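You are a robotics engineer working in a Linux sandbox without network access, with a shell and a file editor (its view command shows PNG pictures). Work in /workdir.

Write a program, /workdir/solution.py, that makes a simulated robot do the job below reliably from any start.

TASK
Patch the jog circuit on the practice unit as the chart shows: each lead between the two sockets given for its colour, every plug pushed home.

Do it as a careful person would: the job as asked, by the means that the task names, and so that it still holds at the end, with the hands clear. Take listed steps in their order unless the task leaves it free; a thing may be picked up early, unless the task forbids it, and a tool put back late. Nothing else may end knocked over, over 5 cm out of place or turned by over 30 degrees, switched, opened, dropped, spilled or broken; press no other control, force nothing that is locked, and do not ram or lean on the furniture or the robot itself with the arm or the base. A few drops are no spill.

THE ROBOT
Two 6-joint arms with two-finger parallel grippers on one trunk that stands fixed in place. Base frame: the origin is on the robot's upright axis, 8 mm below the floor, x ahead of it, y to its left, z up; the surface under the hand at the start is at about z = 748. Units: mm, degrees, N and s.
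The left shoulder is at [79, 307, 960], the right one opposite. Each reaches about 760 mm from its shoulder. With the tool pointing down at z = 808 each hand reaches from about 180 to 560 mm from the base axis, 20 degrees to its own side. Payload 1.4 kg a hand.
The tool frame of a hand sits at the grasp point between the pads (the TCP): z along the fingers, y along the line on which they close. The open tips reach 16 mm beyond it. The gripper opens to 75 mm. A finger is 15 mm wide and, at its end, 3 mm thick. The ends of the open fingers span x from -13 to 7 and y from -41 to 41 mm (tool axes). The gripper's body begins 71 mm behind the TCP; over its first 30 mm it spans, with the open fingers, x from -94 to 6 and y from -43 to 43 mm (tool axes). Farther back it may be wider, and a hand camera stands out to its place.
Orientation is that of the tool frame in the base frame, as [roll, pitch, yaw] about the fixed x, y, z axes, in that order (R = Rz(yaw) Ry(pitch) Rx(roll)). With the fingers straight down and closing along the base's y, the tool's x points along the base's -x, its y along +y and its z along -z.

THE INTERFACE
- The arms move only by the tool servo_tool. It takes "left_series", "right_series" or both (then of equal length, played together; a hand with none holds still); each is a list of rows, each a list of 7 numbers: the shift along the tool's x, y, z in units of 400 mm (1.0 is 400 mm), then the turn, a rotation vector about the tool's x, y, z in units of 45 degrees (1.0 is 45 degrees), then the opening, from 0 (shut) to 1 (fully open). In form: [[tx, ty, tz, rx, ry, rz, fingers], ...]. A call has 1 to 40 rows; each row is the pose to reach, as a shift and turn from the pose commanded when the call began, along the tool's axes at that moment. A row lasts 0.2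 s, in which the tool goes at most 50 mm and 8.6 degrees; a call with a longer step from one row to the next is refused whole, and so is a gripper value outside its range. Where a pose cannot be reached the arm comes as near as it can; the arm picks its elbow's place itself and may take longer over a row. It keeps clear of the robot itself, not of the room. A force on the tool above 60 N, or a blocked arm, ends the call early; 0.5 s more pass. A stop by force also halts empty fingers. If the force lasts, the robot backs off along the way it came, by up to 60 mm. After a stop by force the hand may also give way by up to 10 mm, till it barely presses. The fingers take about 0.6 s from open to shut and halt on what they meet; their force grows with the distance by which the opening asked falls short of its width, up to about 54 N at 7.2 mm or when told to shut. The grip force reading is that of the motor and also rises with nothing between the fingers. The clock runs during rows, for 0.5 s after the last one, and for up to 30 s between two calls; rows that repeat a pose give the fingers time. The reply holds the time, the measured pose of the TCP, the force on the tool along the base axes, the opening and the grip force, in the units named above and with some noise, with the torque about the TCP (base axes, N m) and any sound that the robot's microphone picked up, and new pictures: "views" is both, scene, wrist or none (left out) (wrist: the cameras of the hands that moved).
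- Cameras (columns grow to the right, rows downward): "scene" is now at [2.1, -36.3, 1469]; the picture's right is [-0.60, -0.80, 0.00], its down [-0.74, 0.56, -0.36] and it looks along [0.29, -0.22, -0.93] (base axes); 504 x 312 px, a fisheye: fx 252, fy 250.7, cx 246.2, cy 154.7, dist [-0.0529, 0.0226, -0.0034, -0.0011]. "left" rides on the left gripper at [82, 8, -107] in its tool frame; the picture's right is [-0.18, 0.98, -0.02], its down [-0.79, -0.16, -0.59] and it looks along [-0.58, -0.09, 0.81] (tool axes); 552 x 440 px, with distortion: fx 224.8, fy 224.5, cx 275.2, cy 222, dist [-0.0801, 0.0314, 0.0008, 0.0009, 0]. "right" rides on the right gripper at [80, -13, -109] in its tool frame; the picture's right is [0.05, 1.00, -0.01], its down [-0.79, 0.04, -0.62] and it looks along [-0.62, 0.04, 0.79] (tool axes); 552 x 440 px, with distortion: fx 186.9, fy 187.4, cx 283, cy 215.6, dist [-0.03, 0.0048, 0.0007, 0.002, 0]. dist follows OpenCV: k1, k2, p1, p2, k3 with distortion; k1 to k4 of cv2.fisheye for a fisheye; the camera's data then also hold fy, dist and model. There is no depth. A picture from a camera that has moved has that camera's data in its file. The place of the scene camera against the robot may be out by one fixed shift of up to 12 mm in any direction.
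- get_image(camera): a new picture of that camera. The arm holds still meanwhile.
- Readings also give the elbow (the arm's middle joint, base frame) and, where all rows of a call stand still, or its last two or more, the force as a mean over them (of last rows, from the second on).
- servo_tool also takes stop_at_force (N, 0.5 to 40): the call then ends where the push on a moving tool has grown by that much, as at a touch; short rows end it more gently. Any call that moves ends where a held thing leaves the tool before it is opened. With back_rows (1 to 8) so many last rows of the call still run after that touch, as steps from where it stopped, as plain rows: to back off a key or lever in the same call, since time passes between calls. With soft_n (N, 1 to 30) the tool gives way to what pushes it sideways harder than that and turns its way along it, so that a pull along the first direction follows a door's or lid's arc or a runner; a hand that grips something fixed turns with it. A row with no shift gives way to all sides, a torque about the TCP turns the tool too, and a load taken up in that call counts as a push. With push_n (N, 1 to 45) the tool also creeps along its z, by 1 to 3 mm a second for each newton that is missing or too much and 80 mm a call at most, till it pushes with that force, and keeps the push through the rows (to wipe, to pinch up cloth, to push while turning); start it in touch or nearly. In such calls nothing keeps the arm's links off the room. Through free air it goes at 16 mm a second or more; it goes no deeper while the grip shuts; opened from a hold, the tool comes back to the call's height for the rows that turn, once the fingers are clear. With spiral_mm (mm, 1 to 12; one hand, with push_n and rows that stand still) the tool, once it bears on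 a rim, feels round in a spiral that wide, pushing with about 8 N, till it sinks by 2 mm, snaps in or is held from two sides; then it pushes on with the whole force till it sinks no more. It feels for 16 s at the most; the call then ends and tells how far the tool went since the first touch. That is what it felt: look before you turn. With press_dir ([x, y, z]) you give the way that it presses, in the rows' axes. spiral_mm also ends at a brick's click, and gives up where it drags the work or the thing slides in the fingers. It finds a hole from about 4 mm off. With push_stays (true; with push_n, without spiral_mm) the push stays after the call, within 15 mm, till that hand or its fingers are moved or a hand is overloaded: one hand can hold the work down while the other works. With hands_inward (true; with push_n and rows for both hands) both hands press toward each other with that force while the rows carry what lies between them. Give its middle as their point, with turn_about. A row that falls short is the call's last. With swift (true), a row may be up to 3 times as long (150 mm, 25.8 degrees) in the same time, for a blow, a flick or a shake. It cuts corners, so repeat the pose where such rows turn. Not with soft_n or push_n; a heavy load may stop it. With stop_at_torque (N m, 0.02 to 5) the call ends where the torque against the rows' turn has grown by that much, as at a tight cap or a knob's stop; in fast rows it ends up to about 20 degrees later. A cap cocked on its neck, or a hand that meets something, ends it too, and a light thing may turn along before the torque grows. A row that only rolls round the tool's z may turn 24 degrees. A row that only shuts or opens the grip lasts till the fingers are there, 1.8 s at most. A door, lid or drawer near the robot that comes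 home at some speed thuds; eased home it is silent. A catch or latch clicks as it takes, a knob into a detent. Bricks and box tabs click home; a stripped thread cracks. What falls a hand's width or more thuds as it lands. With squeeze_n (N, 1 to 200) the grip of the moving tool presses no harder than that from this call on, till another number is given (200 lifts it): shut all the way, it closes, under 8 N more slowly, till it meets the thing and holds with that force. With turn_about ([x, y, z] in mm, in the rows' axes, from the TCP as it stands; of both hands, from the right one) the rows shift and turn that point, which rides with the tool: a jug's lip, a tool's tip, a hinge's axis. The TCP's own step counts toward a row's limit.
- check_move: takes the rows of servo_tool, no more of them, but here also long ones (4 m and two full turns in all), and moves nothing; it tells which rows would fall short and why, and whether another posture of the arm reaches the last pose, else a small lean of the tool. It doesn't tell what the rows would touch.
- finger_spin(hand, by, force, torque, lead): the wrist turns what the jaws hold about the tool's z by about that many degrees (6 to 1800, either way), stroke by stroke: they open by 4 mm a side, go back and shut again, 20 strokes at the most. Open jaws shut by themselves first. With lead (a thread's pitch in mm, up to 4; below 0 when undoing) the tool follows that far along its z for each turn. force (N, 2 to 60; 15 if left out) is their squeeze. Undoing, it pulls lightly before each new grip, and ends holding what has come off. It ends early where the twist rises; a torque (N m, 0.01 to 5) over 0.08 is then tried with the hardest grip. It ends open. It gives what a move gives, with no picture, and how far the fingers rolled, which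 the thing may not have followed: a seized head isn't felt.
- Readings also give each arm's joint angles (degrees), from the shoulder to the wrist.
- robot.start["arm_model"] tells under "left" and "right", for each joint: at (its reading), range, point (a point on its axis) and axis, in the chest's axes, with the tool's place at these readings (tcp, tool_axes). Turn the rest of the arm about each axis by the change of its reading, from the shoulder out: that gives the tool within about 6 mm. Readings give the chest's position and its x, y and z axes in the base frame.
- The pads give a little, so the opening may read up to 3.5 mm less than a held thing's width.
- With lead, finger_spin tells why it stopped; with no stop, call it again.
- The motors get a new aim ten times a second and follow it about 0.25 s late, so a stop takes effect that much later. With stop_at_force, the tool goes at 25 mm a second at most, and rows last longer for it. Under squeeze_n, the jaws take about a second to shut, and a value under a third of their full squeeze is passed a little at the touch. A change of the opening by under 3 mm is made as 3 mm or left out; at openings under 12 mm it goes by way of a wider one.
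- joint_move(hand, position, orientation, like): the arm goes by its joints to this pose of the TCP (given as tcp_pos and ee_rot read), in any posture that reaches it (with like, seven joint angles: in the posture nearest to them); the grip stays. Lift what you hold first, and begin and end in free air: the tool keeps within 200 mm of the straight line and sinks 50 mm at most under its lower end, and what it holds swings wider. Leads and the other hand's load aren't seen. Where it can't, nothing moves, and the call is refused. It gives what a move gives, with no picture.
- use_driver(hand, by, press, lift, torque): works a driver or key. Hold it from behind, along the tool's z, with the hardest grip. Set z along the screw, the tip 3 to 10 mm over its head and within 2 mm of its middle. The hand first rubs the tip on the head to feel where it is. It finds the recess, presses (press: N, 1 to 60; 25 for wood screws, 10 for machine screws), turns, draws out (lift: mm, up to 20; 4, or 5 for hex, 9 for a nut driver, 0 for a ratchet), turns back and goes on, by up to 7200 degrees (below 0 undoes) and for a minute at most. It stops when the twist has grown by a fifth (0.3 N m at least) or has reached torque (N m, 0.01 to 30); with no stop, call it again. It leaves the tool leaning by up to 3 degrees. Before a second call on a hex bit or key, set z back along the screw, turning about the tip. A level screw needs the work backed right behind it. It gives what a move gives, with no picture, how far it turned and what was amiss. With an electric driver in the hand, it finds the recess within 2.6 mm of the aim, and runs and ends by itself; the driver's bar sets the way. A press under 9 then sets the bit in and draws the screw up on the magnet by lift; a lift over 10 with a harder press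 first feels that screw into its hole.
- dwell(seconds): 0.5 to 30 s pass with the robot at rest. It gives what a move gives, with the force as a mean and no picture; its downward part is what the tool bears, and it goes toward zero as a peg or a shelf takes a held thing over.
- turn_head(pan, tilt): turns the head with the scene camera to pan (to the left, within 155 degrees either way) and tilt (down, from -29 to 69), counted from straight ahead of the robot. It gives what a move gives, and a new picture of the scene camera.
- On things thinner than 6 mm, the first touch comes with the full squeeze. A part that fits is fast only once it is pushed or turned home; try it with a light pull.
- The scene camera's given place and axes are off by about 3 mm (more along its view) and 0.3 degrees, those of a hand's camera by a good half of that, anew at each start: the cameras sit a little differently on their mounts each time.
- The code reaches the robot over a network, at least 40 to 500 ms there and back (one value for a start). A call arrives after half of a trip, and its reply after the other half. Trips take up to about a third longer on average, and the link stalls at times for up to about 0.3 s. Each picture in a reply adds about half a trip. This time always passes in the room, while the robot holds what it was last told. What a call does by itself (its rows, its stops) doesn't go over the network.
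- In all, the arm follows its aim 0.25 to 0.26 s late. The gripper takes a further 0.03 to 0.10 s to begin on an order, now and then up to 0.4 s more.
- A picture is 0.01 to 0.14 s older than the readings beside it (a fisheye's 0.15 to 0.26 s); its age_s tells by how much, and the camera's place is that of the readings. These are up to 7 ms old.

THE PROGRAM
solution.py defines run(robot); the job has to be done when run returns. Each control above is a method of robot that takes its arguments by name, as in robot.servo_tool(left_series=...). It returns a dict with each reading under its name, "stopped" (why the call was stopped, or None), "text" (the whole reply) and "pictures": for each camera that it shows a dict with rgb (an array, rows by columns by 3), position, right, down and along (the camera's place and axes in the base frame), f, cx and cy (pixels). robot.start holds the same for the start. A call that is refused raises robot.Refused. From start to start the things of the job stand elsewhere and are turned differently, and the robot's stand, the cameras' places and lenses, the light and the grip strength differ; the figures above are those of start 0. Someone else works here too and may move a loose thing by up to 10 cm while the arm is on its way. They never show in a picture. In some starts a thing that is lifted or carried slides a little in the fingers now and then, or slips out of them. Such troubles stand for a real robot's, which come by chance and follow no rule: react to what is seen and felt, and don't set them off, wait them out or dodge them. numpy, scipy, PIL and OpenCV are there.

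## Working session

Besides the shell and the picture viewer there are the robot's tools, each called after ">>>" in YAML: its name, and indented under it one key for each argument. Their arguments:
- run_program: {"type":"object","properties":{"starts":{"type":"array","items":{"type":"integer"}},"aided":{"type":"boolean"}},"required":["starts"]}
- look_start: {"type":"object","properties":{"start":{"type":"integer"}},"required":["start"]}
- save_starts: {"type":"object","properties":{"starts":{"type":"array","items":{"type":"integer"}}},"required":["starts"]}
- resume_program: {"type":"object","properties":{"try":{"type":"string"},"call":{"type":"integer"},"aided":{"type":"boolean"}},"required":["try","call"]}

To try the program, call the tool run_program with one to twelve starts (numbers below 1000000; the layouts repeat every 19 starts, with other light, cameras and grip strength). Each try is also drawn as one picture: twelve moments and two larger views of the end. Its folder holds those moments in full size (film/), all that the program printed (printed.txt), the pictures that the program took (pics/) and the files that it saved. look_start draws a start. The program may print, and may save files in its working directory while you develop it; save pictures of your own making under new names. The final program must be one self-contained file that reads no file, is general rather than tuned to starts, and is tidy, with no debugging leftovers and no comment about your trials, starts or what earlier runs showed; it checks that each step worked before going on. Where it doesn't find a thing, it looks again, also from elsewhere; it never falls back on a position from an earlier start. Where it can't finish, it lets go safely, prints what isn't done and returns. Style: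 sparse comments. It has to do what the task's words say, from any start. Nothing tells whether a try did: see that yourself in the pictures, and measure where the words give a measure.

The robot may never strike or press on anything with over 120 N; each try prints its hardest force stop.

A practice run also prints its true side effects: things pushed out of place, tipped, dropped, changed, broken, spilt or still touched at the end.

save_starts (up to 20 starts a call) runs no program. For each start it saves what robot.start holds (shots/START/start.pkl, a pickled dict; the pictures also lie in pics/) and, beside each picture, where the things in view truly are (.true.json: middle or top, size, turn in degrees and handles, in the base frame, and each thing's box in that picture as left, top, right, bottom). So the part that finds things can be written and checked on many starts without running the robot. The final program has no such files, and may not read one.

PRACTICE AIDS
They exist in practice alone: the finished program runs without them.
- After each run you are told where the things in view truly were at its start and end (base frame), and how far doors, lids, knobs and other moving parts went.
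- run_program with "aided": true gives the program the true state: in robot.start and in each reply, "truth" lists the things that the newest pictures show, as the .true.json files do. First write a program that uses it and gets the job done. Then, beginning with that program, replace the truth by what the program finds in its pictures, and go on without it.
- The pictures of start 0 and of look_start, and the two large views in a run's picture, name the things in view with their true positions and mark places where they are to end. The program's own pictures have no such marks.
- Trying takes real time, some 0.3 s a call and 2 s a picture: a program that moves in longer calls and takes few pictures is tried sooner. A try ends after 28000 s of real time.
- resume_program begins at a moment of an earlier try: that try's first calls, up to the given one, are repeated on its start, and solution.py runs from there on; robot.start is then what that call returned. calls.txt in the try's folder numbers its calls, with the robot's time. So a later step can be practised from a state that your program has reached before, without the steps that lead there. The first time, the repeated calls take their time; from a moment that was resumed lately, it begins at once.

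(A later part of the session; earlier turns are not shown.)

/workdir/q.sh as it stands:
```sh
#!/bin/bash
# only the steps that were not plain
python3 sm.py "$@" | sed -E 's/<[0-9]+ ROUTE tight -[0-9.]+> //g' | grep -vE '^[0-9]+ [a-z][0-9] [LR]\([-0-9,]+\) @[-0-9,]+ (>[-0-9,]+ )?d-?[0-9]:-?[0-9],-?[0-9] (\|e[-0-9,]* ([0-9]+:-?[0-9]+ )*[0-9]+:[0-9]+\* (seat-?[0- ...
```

>>> run_program:
  starts: [92,111,56,75,49,50,60,53]
  aided: true

```text
start 92: the program ran to its end; ended at 1733 s after 630 calls; force stops 0; side effects: none; picture: runs/043_start92/film.png
truly, at the start (base frame, mm): red practice lead middle [253.0, 672.0, 749.0]; red practice plug middle [243.0, 545.0, 753.0], turned 170.0 degrees; red practice plug middle [194.0, 554.0, 753.0], turned 170.0 degrees; yellow practice lead middle [316.0, 258.0, 749.0]; yellow practice plug middle [204.0, 328.0, 753.0], turned 49.0 degrees; yellow practice plug middle [240.0, 363.0, 753.0], turned 41.0 degrees; green practice lead middle [646.0, 261.0, 749.0]; green practice plug middle [545.0, 174.0, 753.0], turned -17.0 degrees; green practice plug middle [593.0, 160.0, 753.0], turned -17.0 degrees; blue practice lead middle [382.0, 279.0, 750.0]; blue practice plug middle [426.0, 158.0, 753.0], turned 30.0 degrees; blue practice plug middle [467.0, 179.0, 753.0], turned 30.0 degrees; practice unit middle [421.0, 407.0, 804.0], turned -33.0 degrees; red coil middle [610.0, -386.0, 773.0], turned -146.0 degrees; practice stop button middle [489.0, 379.0, 843.0], slid to -0.0 (shut 0.0, open 3.0); practice start button middle [550.0, 340.0, 843.0], slid to -0.0 (shut 0.0, open 3.0)
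truly, at the end (base frame, mm): red practice lead middle [282.0, 303.0, 780.0]; red practice plug middle [433.0, 331.0, 796.0], turned -33.0 degrees; yellow practice lead middle [400.0, 209.0, 773.0]; yellow practice plug middle [494.0, 292.0, 796.0], turned -33.0 degrees; yellow practice plug middle [464.0, 312.0, 796.0], turned -33.0 degrees; green practice lead middle [370.0, 276.0, 786.0]; green practice plug middle [524.0, 271.0, 796.0], turned 146.0 degrees; green practice plug middle [311.0, 410.0, 796.0], turned 68.0 degrees; blue practice lead middle [254.0, 308.0, 769.0]; blue practice plug middle [341.0, 390.0, 796.0], turned 147.0 degrees; practice unit middle [424.0, 417.0, 804.0], turned -33.0 degrees; practice stop button middle [493.0, 390.0, 843.0], slid to -0.0 (shut 0.0, open 3.0); practice start button middle [554.0, 350.0, 843.0], slid to -0.0 (shut 0.0, open 3.0); wiring chart middle [594.0, 529.0, 882.0], turned -40.0 degrees; folded blue work t-shirt middle [47.0, 757.0, 775.0], turned -46.0 degrees; folded blue work t-shirt middle [59.0, 756.0, 756.0], turned -48.0 degrees
truly, parts that move: practice stop button slides from 0 (shut) to 3 (open) mm: -0 at the start, -0 to -0 on the way, -0 at the end; practice start button slides from 0 (shut) to 3 (open) mm: -0 at the start, -0 to -0 on the way, -0 at the end
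[0, 1, 2, 3, 6, 7, 8, 9] 0
All eight plugs are home.

start 111: the program ran to its end; ended at 1494 s after 714 calls; force stops 0; side effects: none; picture: runs/043_start111/film.png
truly, at the start (base frame, mm): red practice lead middle [253.0, 672.0, 749.0]; red practice plug middle [243.0, 545.0, 753.0], turned 170.0 degrees; red practice plug middle [194.0, 554.0, 753.0], turned 170.0 degrees; yellow practice lead middle [316.0, 258.0, 749.0]; yellow practice plug middle [204.0, 328.0, 753.0], turned 49.0 degrees; yellow practice plug middle [240.0, 363.0, 753.0], turned 41.0 degrees; green practice lead middle [646.0, 261.0, 749.0]; green practice plug middle [545.0, 174.0, 753.0], turned -17.0 degrees; green practice plug middle [593.0, 160.0, 753.0], turned -17.0 degrees; blue practice lead middle [382.0, 279.0, 750.0]; blue practice plug middle [426.0, 158.0, 753.0], turned 30.0 degrees; blue practice plug middle [467.0, 179.0, 753.0], turned 30.0 degrees; practice unit middle [421.0, 407.0, 804.0], turned -33.0 degrees; practice stop button middle [489.0, 379.0, 843.0], slid to -0.0 (shut 0.0, open 3.0); practice start button middle [550.0, 340.0, 843.0], slid to -0.0 (shut 0.0, open 3.0); wiring chart middle [594.0, 529.0, 882.0], turned -40.0 degrees
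truly, at the end (base frame, mm): red practice lead middle [279.0, 304.0, 771.0]; red practice plug middle [437.0, 334.0, 796.0], turned -33.0 degrees; yellow practice lead middle [396.0, 222.0, 774.0]; yellow practice plug middle [498.0, 294.0, 796.0], turned -33.0 degrees; yellow practice plug middle [468.0, 314.0, 796.0], turned -33.0 degrees; green practice lead middle [362.0, 255.0, 776.0]; green practice plug middle [528.0, 274.0, 796.0], turned 146.0 degrees; green practice plug middle [315.0, 412.0, 796.0], turned 146.0 degrees; blue practice lead middle [308.0, 374.0, 774.0]; blue practice plug middle [346.0, 393.0, 797.0], turned 147.0 degrees; blue practice plug middle [285.0, 433.0, 796.0], turned 147.0 degrees; practice unit middle [428.0, 420.0, 804.0], turned -33.0 degrees; practice stop button middle [497.0, 392.0, 843.0], slid to -0.0 (shut 0.0, open 3.0); practice start button middle [558.0, 352.0, 843.0], slid to -0.0 (shut 0.0, open 3.0); wiring chart middle [594.0, 529.0, 882.0], turned -40.0 degrees; folded blue work t-shirt middle [47.0, 757.0, 775.0], turned -46.0 degrees
truly, parts that move: practice stop button slides from 0 (shut) to 3 (open) mm: -0 at the start, -0 to -0 on the way, -0 at the end; practice start button slides from 0 (shut) to 3 (open) mm: -0 at the start, -0 to -0 on the way, -0 at the end
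[0, 1, 2, 3, 6, 7, 8, 9] 0
All eight plugs are home.

start 56: the program ran to its end; ended at 1089 s after 429 calls; force stops 0; side effects: none; picture: runs/043_start56/film.png
truly, at the start (base frame, mm): red practice lead middle [656.0, -237.0, 739.0]; red practice plug middle [574.0, -134.0, 742.0], turned 28.0 degrees; red practice plug middle [619.0, -111.0, 742.0], turned 28.0 degrees; yellow practice lead middle [312.0, -160.0, 726.0]; yellow practice plug middle [435.0, -114.0, 742.0], turned -83.0 degrees; yellow practice plug middle [440.0, -163.0, 742.0], turned -84.0 degrees; green practice lead middle [307.0, -601.0, 739.0]; green practice plug middle [215.0, -503.0, 742.0], turned -113.0 degrees; green practice plug middle [195.0, -549.0, 742.0], turned -113.0 degrees; blue practice lead middle [262.0, -280.0, 739.0]; blue practice plug middle [181.0, -384.0, 742.0], turned -27.0 degrees; blue practice plug middle [226.0, -407.0, 742.0], turned -27.0 degrees; practice stop button middle [404.0, -469.0, 837.0], slid to -0.0 (shut 0.0, open 3.0); practice unit middle [440.0, -400.0, 796.0], turned -129.0 degrees; practice start button middle [356.0, -528.0, 837.0], slid to -0.0 (shut 0.0, open 3.0); wiring chart middle [580.0, -551.0, 866.0], turned -134.0 degrees
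truly, at the end (base frame, mm): red practice lead middle [360.0, -261.0, 772.0]; red practice plug middle [493.0, -224.0, 788.0], turned -128.0 degrees; red practice plug middle [349.0, -400.0, 788.0], turned -129.0 degrees; yellow practice lead middle [214.0, -376.0, 758.0]; yellow practice plug middle [326.0, -430.0, 788.0], turned -129.0 degrees; yellow practice plug middle [302.0, -459.0, 788.0], turned -129.0 degrees; green practice lead middle [290.0, -332.0, 772.0]; green practice plug middle [445.0, -283.0, 788.0], turned 51.0 degrees; green practice plug middle [278.0, -489.0, 788.0], turned 50.0 degrees; blue practice lead middle [353.0, -211.0, 758.0]; blue practice plug middle [470.0, -254.0, 788.0], turned 51.0 degrees; blue practice plug middle [422.0, -312.0, 788.0], turned 51.0 degrees; practice start button middle [356.0, -528.0, 837.0], slid to -0.0 (shut 0.0, open 3.0); practice stop button middle [404.0, -469.0, 837.0], slid to -0.0 (shut 0.0, open 3.0); practice unit middle [440.0, -400.0, 796.0], turned -129.0 degrees; wiring chart middle [580.0, -551.0, 866.0], turned -134.0 degrees
truly, parts that move: practice stop button slides from 0 (shut) to 3 (open) mm: -0 at the start, -0 to -0 on the way, -0 at the end; practice start button slides from 0 (shut) to 3 (open) mm: -0 at the start, -0 to -0 on the way, -0 at the end
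[0, 1, 2, 3, 6, 7, 8, 9] 1
All eight plugs are home.

start 75: the program ran to its end; ended at 942 s after 444 calls; force stops 0; side effects: none; picture: runs/043_start75/film.png
truly, at the start (base frame, mm): red practice lead middle [656.0, -237.0, 739.0]; red practice plug middle [574.0, -134.0, 742.0], turned 28.0 degrees; red practice plug middle [619.0, -111.0, 742.0], turned 28.0 degrees; yellow practice lead middle [312.0, -160.0, 726.0]; yellow practice plug middle [435.0, -114.0, 742.0], turned -83.0 degrees; yellow practice plug middle [440.0, -163.0, 742.0], turned -84.0 degrees; green practice lead middle [307.0, -601.0, 739.0]; green practice plug middle [215.0, -503.0, 742.0], turned -113.0 degrees; green practice plug middle [195.0, -549.0, 742.0], turned -113.0 degrees; blue practice lead middle [262.0, -280.0, 739.0]; blue practice plug middle [181.0, -384.0, 742.0], turned -27.0 degrees; blue practice plug middle [226.0, -407.0, 742.0], turned -27.0 degrees; practice stop button middle [404.0, -469.0, 837.0], slid to -0.0 (shut 0.0, open 3.0); practice start button middle [356.0, -528.0, 837.0], slid to -0.0 (shut 0.0, open 3.0); practice unit middle [440.0, -400.0, 796.0], turned -129.0 degrees; wiring chart middle [580.0, -551.0, 866.0], turned -134.0 degrees
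truly, at the end (base frame, mm): red practice lead middle [343.0, -242.0, 770.0]; red practice plug middle [350.0, -401.0, 788.0], turned -130.0 degrees; red practice plug middle [493.0, -223.0, 788.0], turned -128.0 degrees; yellow practice lead middle [215.0, -372.0, 761.0]; yellow practice plug middle [326.0, -430.0, 788.0], turned -129.0 degrees; yellow practice plug middle [302.0, -459.0, 788.0], turned -129.0 degrees; green practice lead middle [281.0, -317.0, 773.0]; green practice plug middle [278.0, -489.0, 788.0], turned 52.0 degrees; green practice plug middle [445.0, -282.0, 788.0], turned 51.0 degrees; blue practice lead middle [353.0, -210.0, 759.0]; blue practice plug middle [470.0, -254.0, 788.0], turned 51.0 degrees; blue practice plug middle [422.0, -312.0, 788.0], turned 51.0 degrees; practice start button middle [356.0, -528.0, 837.0], slid to -0.0 (shut 0.0, open 3.0); practice stop button middle [404.0, -469.0, 837.0], slid to -0.0 (shut 0.0, open 3.0); practice unit middle [440.0, -400.0, 796.0], turned -129.0 degrees; wiring chart middle [580.0, -551.0, 866.0], turned -134.0 degrees
truly, parts that move: practice stop button slides from 0 (shut) to 3 (open) mm: -0 at the start, -0 to -0 on the way, -0 at the end; practice start button slides from 0 (shut) to 3 (open) mm: -0 at the start, -0 to -0 on the way, -0 at the end
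[0, 1, 2, 3, 6, 7, 8, 9] 0
All eight plugs are home.

start 49: the program ran to its end; ended at 966 s after 395 calls; force stops 0; side effects: none; picture: runs/043_start49/film.png
truly, at the start (base frame, mm): red practice lead middle [599.0, 376.0, 737.0]; red practice plug middle [476.0, 330.0, 741.0], turned 100.0 degrees; red practice plug middle [468.0, 380.0, 741.0], turned 100.0 degrees; yellow practice lead middle [388.0, 191.0, 738.0]; yellow practice plug middle [361.0, 321.0, 741.0], turned 0.0 degrees; yellow practice plug middle [412.0, 319.0, 741.0], turned 1.0 degrees; green practice lead middle [604.0, -254.0, 737.0]; green practice plug middle [484.0, -202.0, 741.0], turned -102.0 degrees; green practice plug middle [473.0, -251.0, 741.0], turned -102.0 degrees; blue practice lead middle [382.0, 63.0, 738.0]; blue practice plug middle [363.0, -69.0, 741.0], turned 5.0 degrees; blue practice plug middle [414.0, -62.0, 741.0], turned 1.0 degrees; red coil middle [227.0, -560.0, 761.0], turned -176.0 degrees; practice unit middle [527.0, 65.0, 793.0], turned -96.0 degrees; practice stop button middle [534.0, -11.0, 833.0], slid to -0.0 (shut 0.0, open 3.0); practice start button middle [527.0, -85.0, 833.0], slid to -0.0 (shut 0.0, open 3.0)
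truly, at the end (base frame, mm): red practice lead middle [372.0, 137.0, 764.0]; red practice plug middle [453.0, 16.0, 786.0], turned -96.0 degrees; yellow practice lead middle [368.0, 30.0, 766.0]; yellow practice plug middle [450.0, -21.0, 786.0], turned -96.0 degrees; yellow practice plug middle [445.0, -57.0, 786.0], turned -96.0 degrees; green practice lead middle [364.0, 45.0, 769.0]; green practice plug middle [469.0, 164.0, 785.0], turned 84.0 degrees; green practice plug middle [443.0, -94.0, 786.0], turned 84.0 degrees; blue practice lead middle [377.0, 116.0, 765.0]; blue practice plug middle [464.0, 127.0, 785.0], turned 84.0 degrees; blue practice plug middle [472.0, 201.0, 786.0], turned 85.0 degrees; red coil middle [227.0, -560.0, 761.0], turned -176.0 degrees; folded blue work t-shirt middle [538.0, 591.0, 764.0], turned -88.0 degrees; folded blue work t-shirt middle [546.0, 583.0, 744.0], turned -91.0 degrees
truly, parts that move: practice stop button slides from 0 (shut) to 3 (open) mm: -0 at the start, -0 to -0 on the way, -0 at the end; practice start button slides from 0 (shut) to 3 (open) mm: -0 at the start, -0 to -0 on the way, -0 at the end
[0, 1, 2, 3, 6, 7, 8, 9] 0
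All eight plugs are home.

start 50: the program ran to its end; ended at 793 s after 368 calls; force stops 0; side effects: none; picture: runs/043_start50/film.png
truly, at the start (base frame, mm): red practice plug middle [563.0, 453.0, 752.0], turned 102.0 degrees; yellow practice lead middle [414.0, 247.0, 748.0]; yellow practice plug middle [419.0, 381.0, 752.0], turned -13.0 degrees; yellow practice plug middle [467.0, 370.0, 752.0], turned -13.0 degrees; green practice lead middle [641.0, -156.0, 748.0]; green practice plug middle [512.0, -124.0, 752.0], turned -93.0 degrees; green practice plug middle [509.0, -174.0, 752.0], turned -93.0 degrees; blue practice lead middle [457.0, 122.0, 748.0]; blue practice plug middle [414.0, -5.0, 752.0], turned -8.0 degrees; blue practice plug middle [464.0, -12.0, 752.0], turned -8.0 degrees; red coil middle [212.0, -475.0, 772.0], turned 106.0 degrees; practice unit middle [579.0, 137.0, 809.0], turned -96.0 degrees; practice stop button middle [586.0, 55.0, 852.0], slid to -0.0 (shut 0.0, open 3.0); practice start button middle [577.0, -25.0, 852.0], slid to -0.0 (shut 0.0, open 3.0)
truly, at the end (base frame, mm): red practice lead middle [416.0, 216.0, 781.0]; red practice plug middle [499.0, 85.0, 801.0], turned -97.0 degrees; yellow practice lead middle [372.0, 24.0, 771.0]; yellow practice plug middle [495.0, 45.0, 801.0], turned -96.0 degrees; yellow practice plug middle [490.0, 5.0, 801.0], turned -97.0 degrees; green practice lead middle [409.0, 114.0, 787.0]; green practice plug middle [517.0, 245.0, 801.0], turned 83.0 degrees; green practice plug middle [486.0, -35.0, 801.0], turned 83.0 degrees; blue practice lead middle [467.0, 279.0, 768.0]; blue practice plug middle [513.0, 205.0, 801.0], turned 83.0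 degrees; blue practice plug middle [522.0, 284.0, 801.0], turned 84.0 degrees; red coil middle [212.0, -475.0, 772.0], turned 106.0 degrees
truly, parts that move: practice stop button slides from 0 (shut) to 3 (open) mm: -0 at the start, -0 to -0 on the way, -0 at the end; practice start button slides from 0 (shut) to 3 (open) mm: -0 at the start, -0 to -0 on the way, -0 at the end
[0, 1, 2, 3, 6, 7, 8, 9] 0
All eight plugs are home.

start 60: the program ran to its end; ended at 839 s after 389 calls; force stops 0; side effects: none; picture: runs/043_start60/film.png
truly, at the start (base frame, mm): red practice lead middle [589.0, 452.0, 735.0]; red practice plug middle [470.0, 396.0, 739.0], turned 106.0 degrees; red practice plug middle [456.0, 444.0, 739.0], turned 106.0 degrees; yellow practice lead middle [396.0, 232.0, 735.0]; yellow practice plug middle [361.0, 360.0, 739.0], turned 5.0 degrees; yellow practice plug middle [411.0, 364.0, 739.0], turned 5.0 degrees; green practice lead middle [650.0, -199.0, 735.0]; green practice plug middle [530.0, -142.0, 739.0], turned -104.0 degrees; green practice plug middle [517.0, -190.0, 739.0], turned -104.0 degrees; blue practice lead middle [384.0, 41.0, 735.0]; blue practice plug middle [345.0, -86.0, 739.0], turned -6.0 degrees; blue practice plug middle [395.0, -91.0, 739.0], turned -6.0 degrees; practice unit middle [515.0, 123.0, 794.0], turned -90.0 degrees; practice stop button middle [530.0, 45.0, 836.0], slid to -0.0 (shut 0.0, open 3.0); practice start button middle [530.0, -34.0, 836.0], slid to -0.0 (shut 0.0, open 3.0)
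truly, at the end (base frame, mm): red practice lead middle [344.0, 182.0, 765.0]; red practice plug middle [442.0, 64.0, 786.0], turned -90.0 degrees; yellow practice lead middle [402.0, 62.0, 751.0]; yellow practice plug middle [443.0, 25.0, 786.0], turned -90.0 degrees; yellow practice plug middle [441.0, -14.0, 786.0], turned -90.0 degrees; green practice lead middle [348.0, 89.0, 768.0]; green practice plug middle [443.0, 222.0, 786.0], turned 89.0 degrees; green practice plug middle [443.0, -53.0, 786.0], turned 89.0 degrees; blue practice lead middle [390.0, 184.0, 756.0]; blue practice plug middle [443.0, 182.0, 786.0], turned 90.0 degrees; red coil middle [206.0, -489.0, 758.0], turned -177.0 degrees; folded blue work t-shirt middle [554.0, 650.0, 761.0], turned -91.0 degrees; folded blue work t-shirt middle [561.0, 642.0, 741.0], turned -94.0 degrees
truly, parts that move: practice stop button slides from 0 (shut) to 3 (open) mm: -0 at the start, -0 to -0 on the way, -0 at the end; practice start button slides from 0 (shut) to 3 (open) mm: -0 at the start, -0 to -0 on the way, -0 at the end
[0, 1, 2, 3, 6, 7, 8, 9] 0
All eight plugs are home.

start 53: the program ran to its end; ended at 849 s after 369 calls; force stops 0; side effects: none; picture: runs/043_start53/film.png
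truly, at the start (base frame, mm): red practice lead middle [691.0, 115.0, 744.0]; red practice plug middle [557.0, 122.0, 748.0], turned 76.0 degrees; red practice plug middle [569.0, 171.0, 748.0], turned 76.0 degrees; yellow practice lead middle [371.0, -16.0, 746.0]; yellow practice plug middle [383.0, 117.0, 748.0], turned -16.0 degrees; yellow practice plug middle [431.0, 103.0, 748.0], turned -16.0 degrees; green practice lead middle [525.0, -435.0, 744.0]; green practice plug middle [395.0, -403.0, 748.0], turned -93.0 degrees; green practice plug middle [392.0, -452.0, 748.0], turned -93.0 degrees; blue practice lead middle [380.0, -168.0, 745.0]; blue practice plug middle [339.0, -295.0, 748.0], turned -7.0 degrees; blue practice plug middle [389.0, -303.0, 748.0], turned -7.0 degrees; practice stop button middle [560.0, -231.0, 850.0], slid to -0.0 (shut 0.0, open 3.0); practice unit middle [538.0, -151.0, 806.0], turned -86.0 degrees; folded blue work t-shirt middle [572.0, 391.0, 770.0], turned -93.0 degrees; folded blue work t-shirt middle [580.0, 382.0, 751.0], turned -95.0 degrees
truly, at the end (base frame, mm): red practice lead middle [361.0, -103.0, 778.0]; red practice plug middle [468.0, -217.0, 797.0], turned -86.0 degrees; yellow practice lead middle [384.0, -215.0, 781.0]; yellow practice plug middle [470.0, -258.0, 797.0], turned -86.0 degrees; yellow practice plug middle [473.0, -298.0, 797.0], turned 93.0 degrees; green practice lead middle [376.0, -201.0, 781.0]; green practice plug middle [476.0, -339.0, 797.0], turned 93.0 degrees; blue practice lead middle [375.0, -106.0, 776.0]; blue practice plug middle [459.0, -95.0, 797.0], turned 94.0 degrees; blue practice plug middle [453.0, -14.0, 797.0], turned 95.0 degrees; red coil middle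 [140.0, -736.0, 767.0], turned 133.0 degrees; practice start button middle [566.0, -312.0, 850.0], slid to -0.0 (shut 0.0, open 3.0); folded blue work t-shirt middle [572.0, 391.0, 770.0], turned -93.0 degrees; folded blue work t-shirt middle [580.0, 382.0, 751.0], turned -95.0 degrees; practice stop button middle [560.0, -231.0, 850.0], slid to -0.0 (shut 0.0, open 3.0)
truly, parts that move: practice stop button slides from 0 (shut) to 3 (open) mm: -0 at the start, -0 to -0 on the way, -0 at the end; practice start button slides from 0 (shut) to 3 (open) mm: -0 at the start, -0 to -0 on the way, -0 at the end
[0, 1, 2, 3, 6, 7, 8, 9] 0
All eight plugs are home.
```

```bash
cd /workdir && ./q.sh 43 | sed 's/left hand out of reach, appr/OOR/g; s/the left hand did not get where it should/SHORT/g; s/NOTE //g' | grep -v '^$'
```

```text
== 043_start111
69 y8 L(31,16,-27,0) @-134,130,63 d1:-2,1 |e-5,-2,3 12:1 17:17* <101 slid 8> seat1.3 
108 b3 L(31,0,0,0) @-144,-71,-105 d-1:-1,1 |e-2,2,2 12:7 13:11* seat-0.1 S! 
199 r0 L(23,0,14,0) @32,261,-110 d3:-5,0 d3:-1,1 |e-5,3,3 <238 slid 6> <242 aim 0 3> |e-5,2,3 12:5 seat-1.0 seat-3.5 
255 r0 L(23,'again') @-17,166,0 |e-2,3,1 11:10* seat-0.2 <271 raised [ 11. -16.]> 
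271 r6 None(None) @-28,168,-52 seat-0.8 <272 haul 250 6 52> 
272 r0 L(23,'again') @-17,166,0 <287 heard: pop']> <287 pulled 14> |e1,-1,1 12:8 11:13* seat0.4 
330 r0 L(0,0,180,6) @-55,155,48 >-80,128,46 <330 draw [ -35. -156.]> 
350 r0 L(23,0,-14,0) @-92,20,46 d-1:0,0 |e-6,2,3 <373 slid 7> <377 aim 0 3> |e-5,2,4 12:9* seat1.0 S! 
431 g9 L(31,0,-27,0) @-69,-228,48 d1:-3,1 S! |e0,-1,0 12:0 <456 aim 0 3> |e-1,-1,0 12:10 11:13* seat1.3 S! S! 
475 g2 L(0,0,180,0) @-206,-308,-155 >-70,-240,0 S! S! d3:2,0 S! S! S! <514 raised [11. -2.]> 
514 g2 None(None) @-31,-172,65 seat0.4 <515 haul -210 2 10> 
515 g9 L(31,'again') @-17,-166,0 <529 heard: pop']> <529 pulled 13> |e1,2,1 12:11 10:12* seat-0.1 S! 
565 g9 None(None) @-30,-143,-28 seat-0.2 <566 haul 250 9 50> 
566 g2 L(31,'again') @-17,92,0 <585 heard: pop']> <586 pulled 20> |e0,-2,1 12:8 seat-1.4 S! seat-1.4 
629 g9 L(31,'again') @-17,-166,0 |e1,-2,2 12:13 <639 slid 7> seat-0.5 seat-0.3 
644 g9 L(31,'again') @-17,-166,0 |e1,-1,1 9:13* seat0.5 <661 raised [ 10. -18.]> 
661 g2 L(37,0,0,0) @-63,19,34 d5:-2,-1 |e-3,2,0 12:6 seat-2.5 seat-3.1 
693 g2 L(31,'again') @-17,92,0 |e-1,1,1 11:11* seats 
== 043_start49
224 r6 L(0,0,155,6) @-51,163,-54 >-89,210,-47 <224 draw [31. 79.]> 
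== 043_start50
201 r6 L(0,0,205,6) @-23,202,-133 >6,255,-98 <201 draw [-24.  44.]> 
258 g9 R(14,0,180,0) @40,-316,180 >-20,-260,120 d-5:-4,-2 d-5:1,0 
== 043_start53
275 g9 R(14,0,180,0) @-92,-292,173 >-95,-300,45 d-1:1,1 <301 raised [13.  7.]> 
== 043_start56
20 b3 R(31,0,14,0) @-104,-133,-78 d-1:0,1 |e-1,-1,0 12:-1 <43 aim 0 3> |e-1,-1,0 12:8 14:13* seat1.2 
143 y8 R(23,0,0,0) @-107,157,61 d-1:1,0 |e0,0,-2 12:1 <170 aim 0 -3> |e1,0,-1 12:1 <181 aim 0 3> |e1,-1,-1 12:7 16:14* seat0.7 
201 r0 R(14,-26,180,0) @24,334,160 >-70,240,-15 d0:0,-1 <208 the red plug is not in the fingers> 
== 043_start60
223 r6 L(0,0,180,6) @-56,174,-56 >-92,225,-53 <223 draw [35. 77.]> 
== 043_start75
19 b3 R(31,0,14,0) @-104,-133,-78 d-1:0,1 |e1,0,4 12:2 <38 aim 0 -3> |e1,0,2 12:1 <49 aim -3 0> |e0,-1,2 12:1 <60 aim 0 3> |e0,-1,2 12:1 <71 aim 3 0> |e0,0,1 12:1 <82 aim -3 -3> |e0,0,1 12:0 <95 aim 3
== 043_start92S! 
43 y7 L(31,0,-27,0) @-84,121,69 d-1:-3,0 |e-4,-2,3 12:-4 <65 aim 0 3> |e-4,-2,3 12:4 17:11* seat0.6 
90 y8 L(31,16,-27,0) @-133,132,63 d2:-3,2 |e-4,-3,3 12:2 19:15 <123 slid 11> seat-3.2 seat-3.5 
127 y8 L(31,'again') @-17,-130,0 |e1,-2,3 12:11 14:14* seat0.1 
151 b3 L(31,0,0,0) @-119,-154,-114 d-1:-1,-2 |e-2,2,1 12:3 seat-1.4 seat-1.3 
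189 b3 L(31,'again') @-17,55,0 |e0,1,1 11:12* seat-1.2 
208 b1 L(31,0,0,0) @-152,-61,-67 d-1:-1,-1 |e-2,2,1 12:-2 <243 aim 0 3> |e-2,2,1 12:5 17:11* seat-0.8 
265 r0 L(14,0,180,0) @72,278,-160 >60,260,-75 d3:3,0 S! 
289 r0 L(23,0,0,0) @54,250,-91 d3:-3,1 |e2,3,-1 12:9 <333 slid 8> seat-0.1 seat-0.7 
337 r0 L(23,'again') @-17,166,0 |e0,3,0 12:13* seat0.7 <356 raised [ 10. -12.]> 
383 r6 L(31,0,0,0) @-78,-12,-57 d-2:0,0 |e-1,0,0 12:6 15:12* seat1.3 S! 
417 g9 L(28,0,180,0) @-71,-235,-166 >-70,-220,0 d1:-1,0 S! 
456 g9 L(31,0,-27,0) @-68,-209,45 d-0:-1,0 S! |e-2,-2,1 12:6 seat-2.7 seat-3.0 
487 g9 L(31,'again') @-17,-166,0 |e1,-2,1 12:11 13:12* seat-0.8 S! 
508 g2 L(14,13,158,0) @-174,-318,-150 >-70,-240,0 d3:2,1 S! S! 
545 g2 L(0,0,202,0) @-42,-190,46 >-70,0,15 d1:-1,-1 S! <571 raised [ 14. -28.]> 
571 g2 L(37,-8,0,0) @-78,-12,27 d8:0,-1 |e-1,1,0 12:6 seat-5.0 seat-4.9 
602 g2 L(31,'again') @-16,92,0 |e-2,1,1 12:8 11:13* seats 
```

```bash
cd /workdir && cat build.py && wc -l src/* && python3 build.py final && wc solution.py && awk 'length>120' solution.py | wc -l && python3 -m pyflakes solution.py 2>&1 | head -30
```

```text
import glob,sys,re
mode=sys.argv[1] if len(sys.argv)>1 else 'dev'
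s=''.join(open(f).read() for f in sorted(glob.glob('src/[0-9]*.py'))).replace('@LETTERING@',open('lettering.txt').read())
open('sol.py','w').write(s)
if mode=='final': s=''.join(l for l in s.splitlines(True) if not l.rstrip().endswith('# DEV')).rstrip()+'\n'
elif mode=='lib': sys.exit()
else:
    if '/' in mode:
        import pickle,base64
        run,st=mode.split('/'); S=pickle.load(open(f'runs/{int(run):03d}_start{st}/states.pkl','rb')); k=max(k for k in S if k<=int(sys.argv[2])); print('resume at',k)
        s+='\nSTATE = %r\n'%base64.b64encode(S[k])+('STEPS = %s\n'%sys.argv[3] if len(sys.argv)>3 else '')
        if len(sys.argv)>4: s+=open(sys.argv[4]).read()
    elif mode!='dev': s+=open(mode).read()
    s+=open('devtail.py').read()
open('solution.py','w').write(s)
   177 src/10_base.py
    13 src/15_dev.py
   142 src/20_face.py
   183 src/25_plug.py
    31 src/27_chart.py
   133 src/30_arm.py
   136 src/40_cell.py
   229 src/45_mover.py
   231 src/50_plan.py
   317 src/55_hands.py
   288 src/60_job.py
  1880 total
 1829 12007 96857 solution.py
0
python3.13: No module named pyflakes
```

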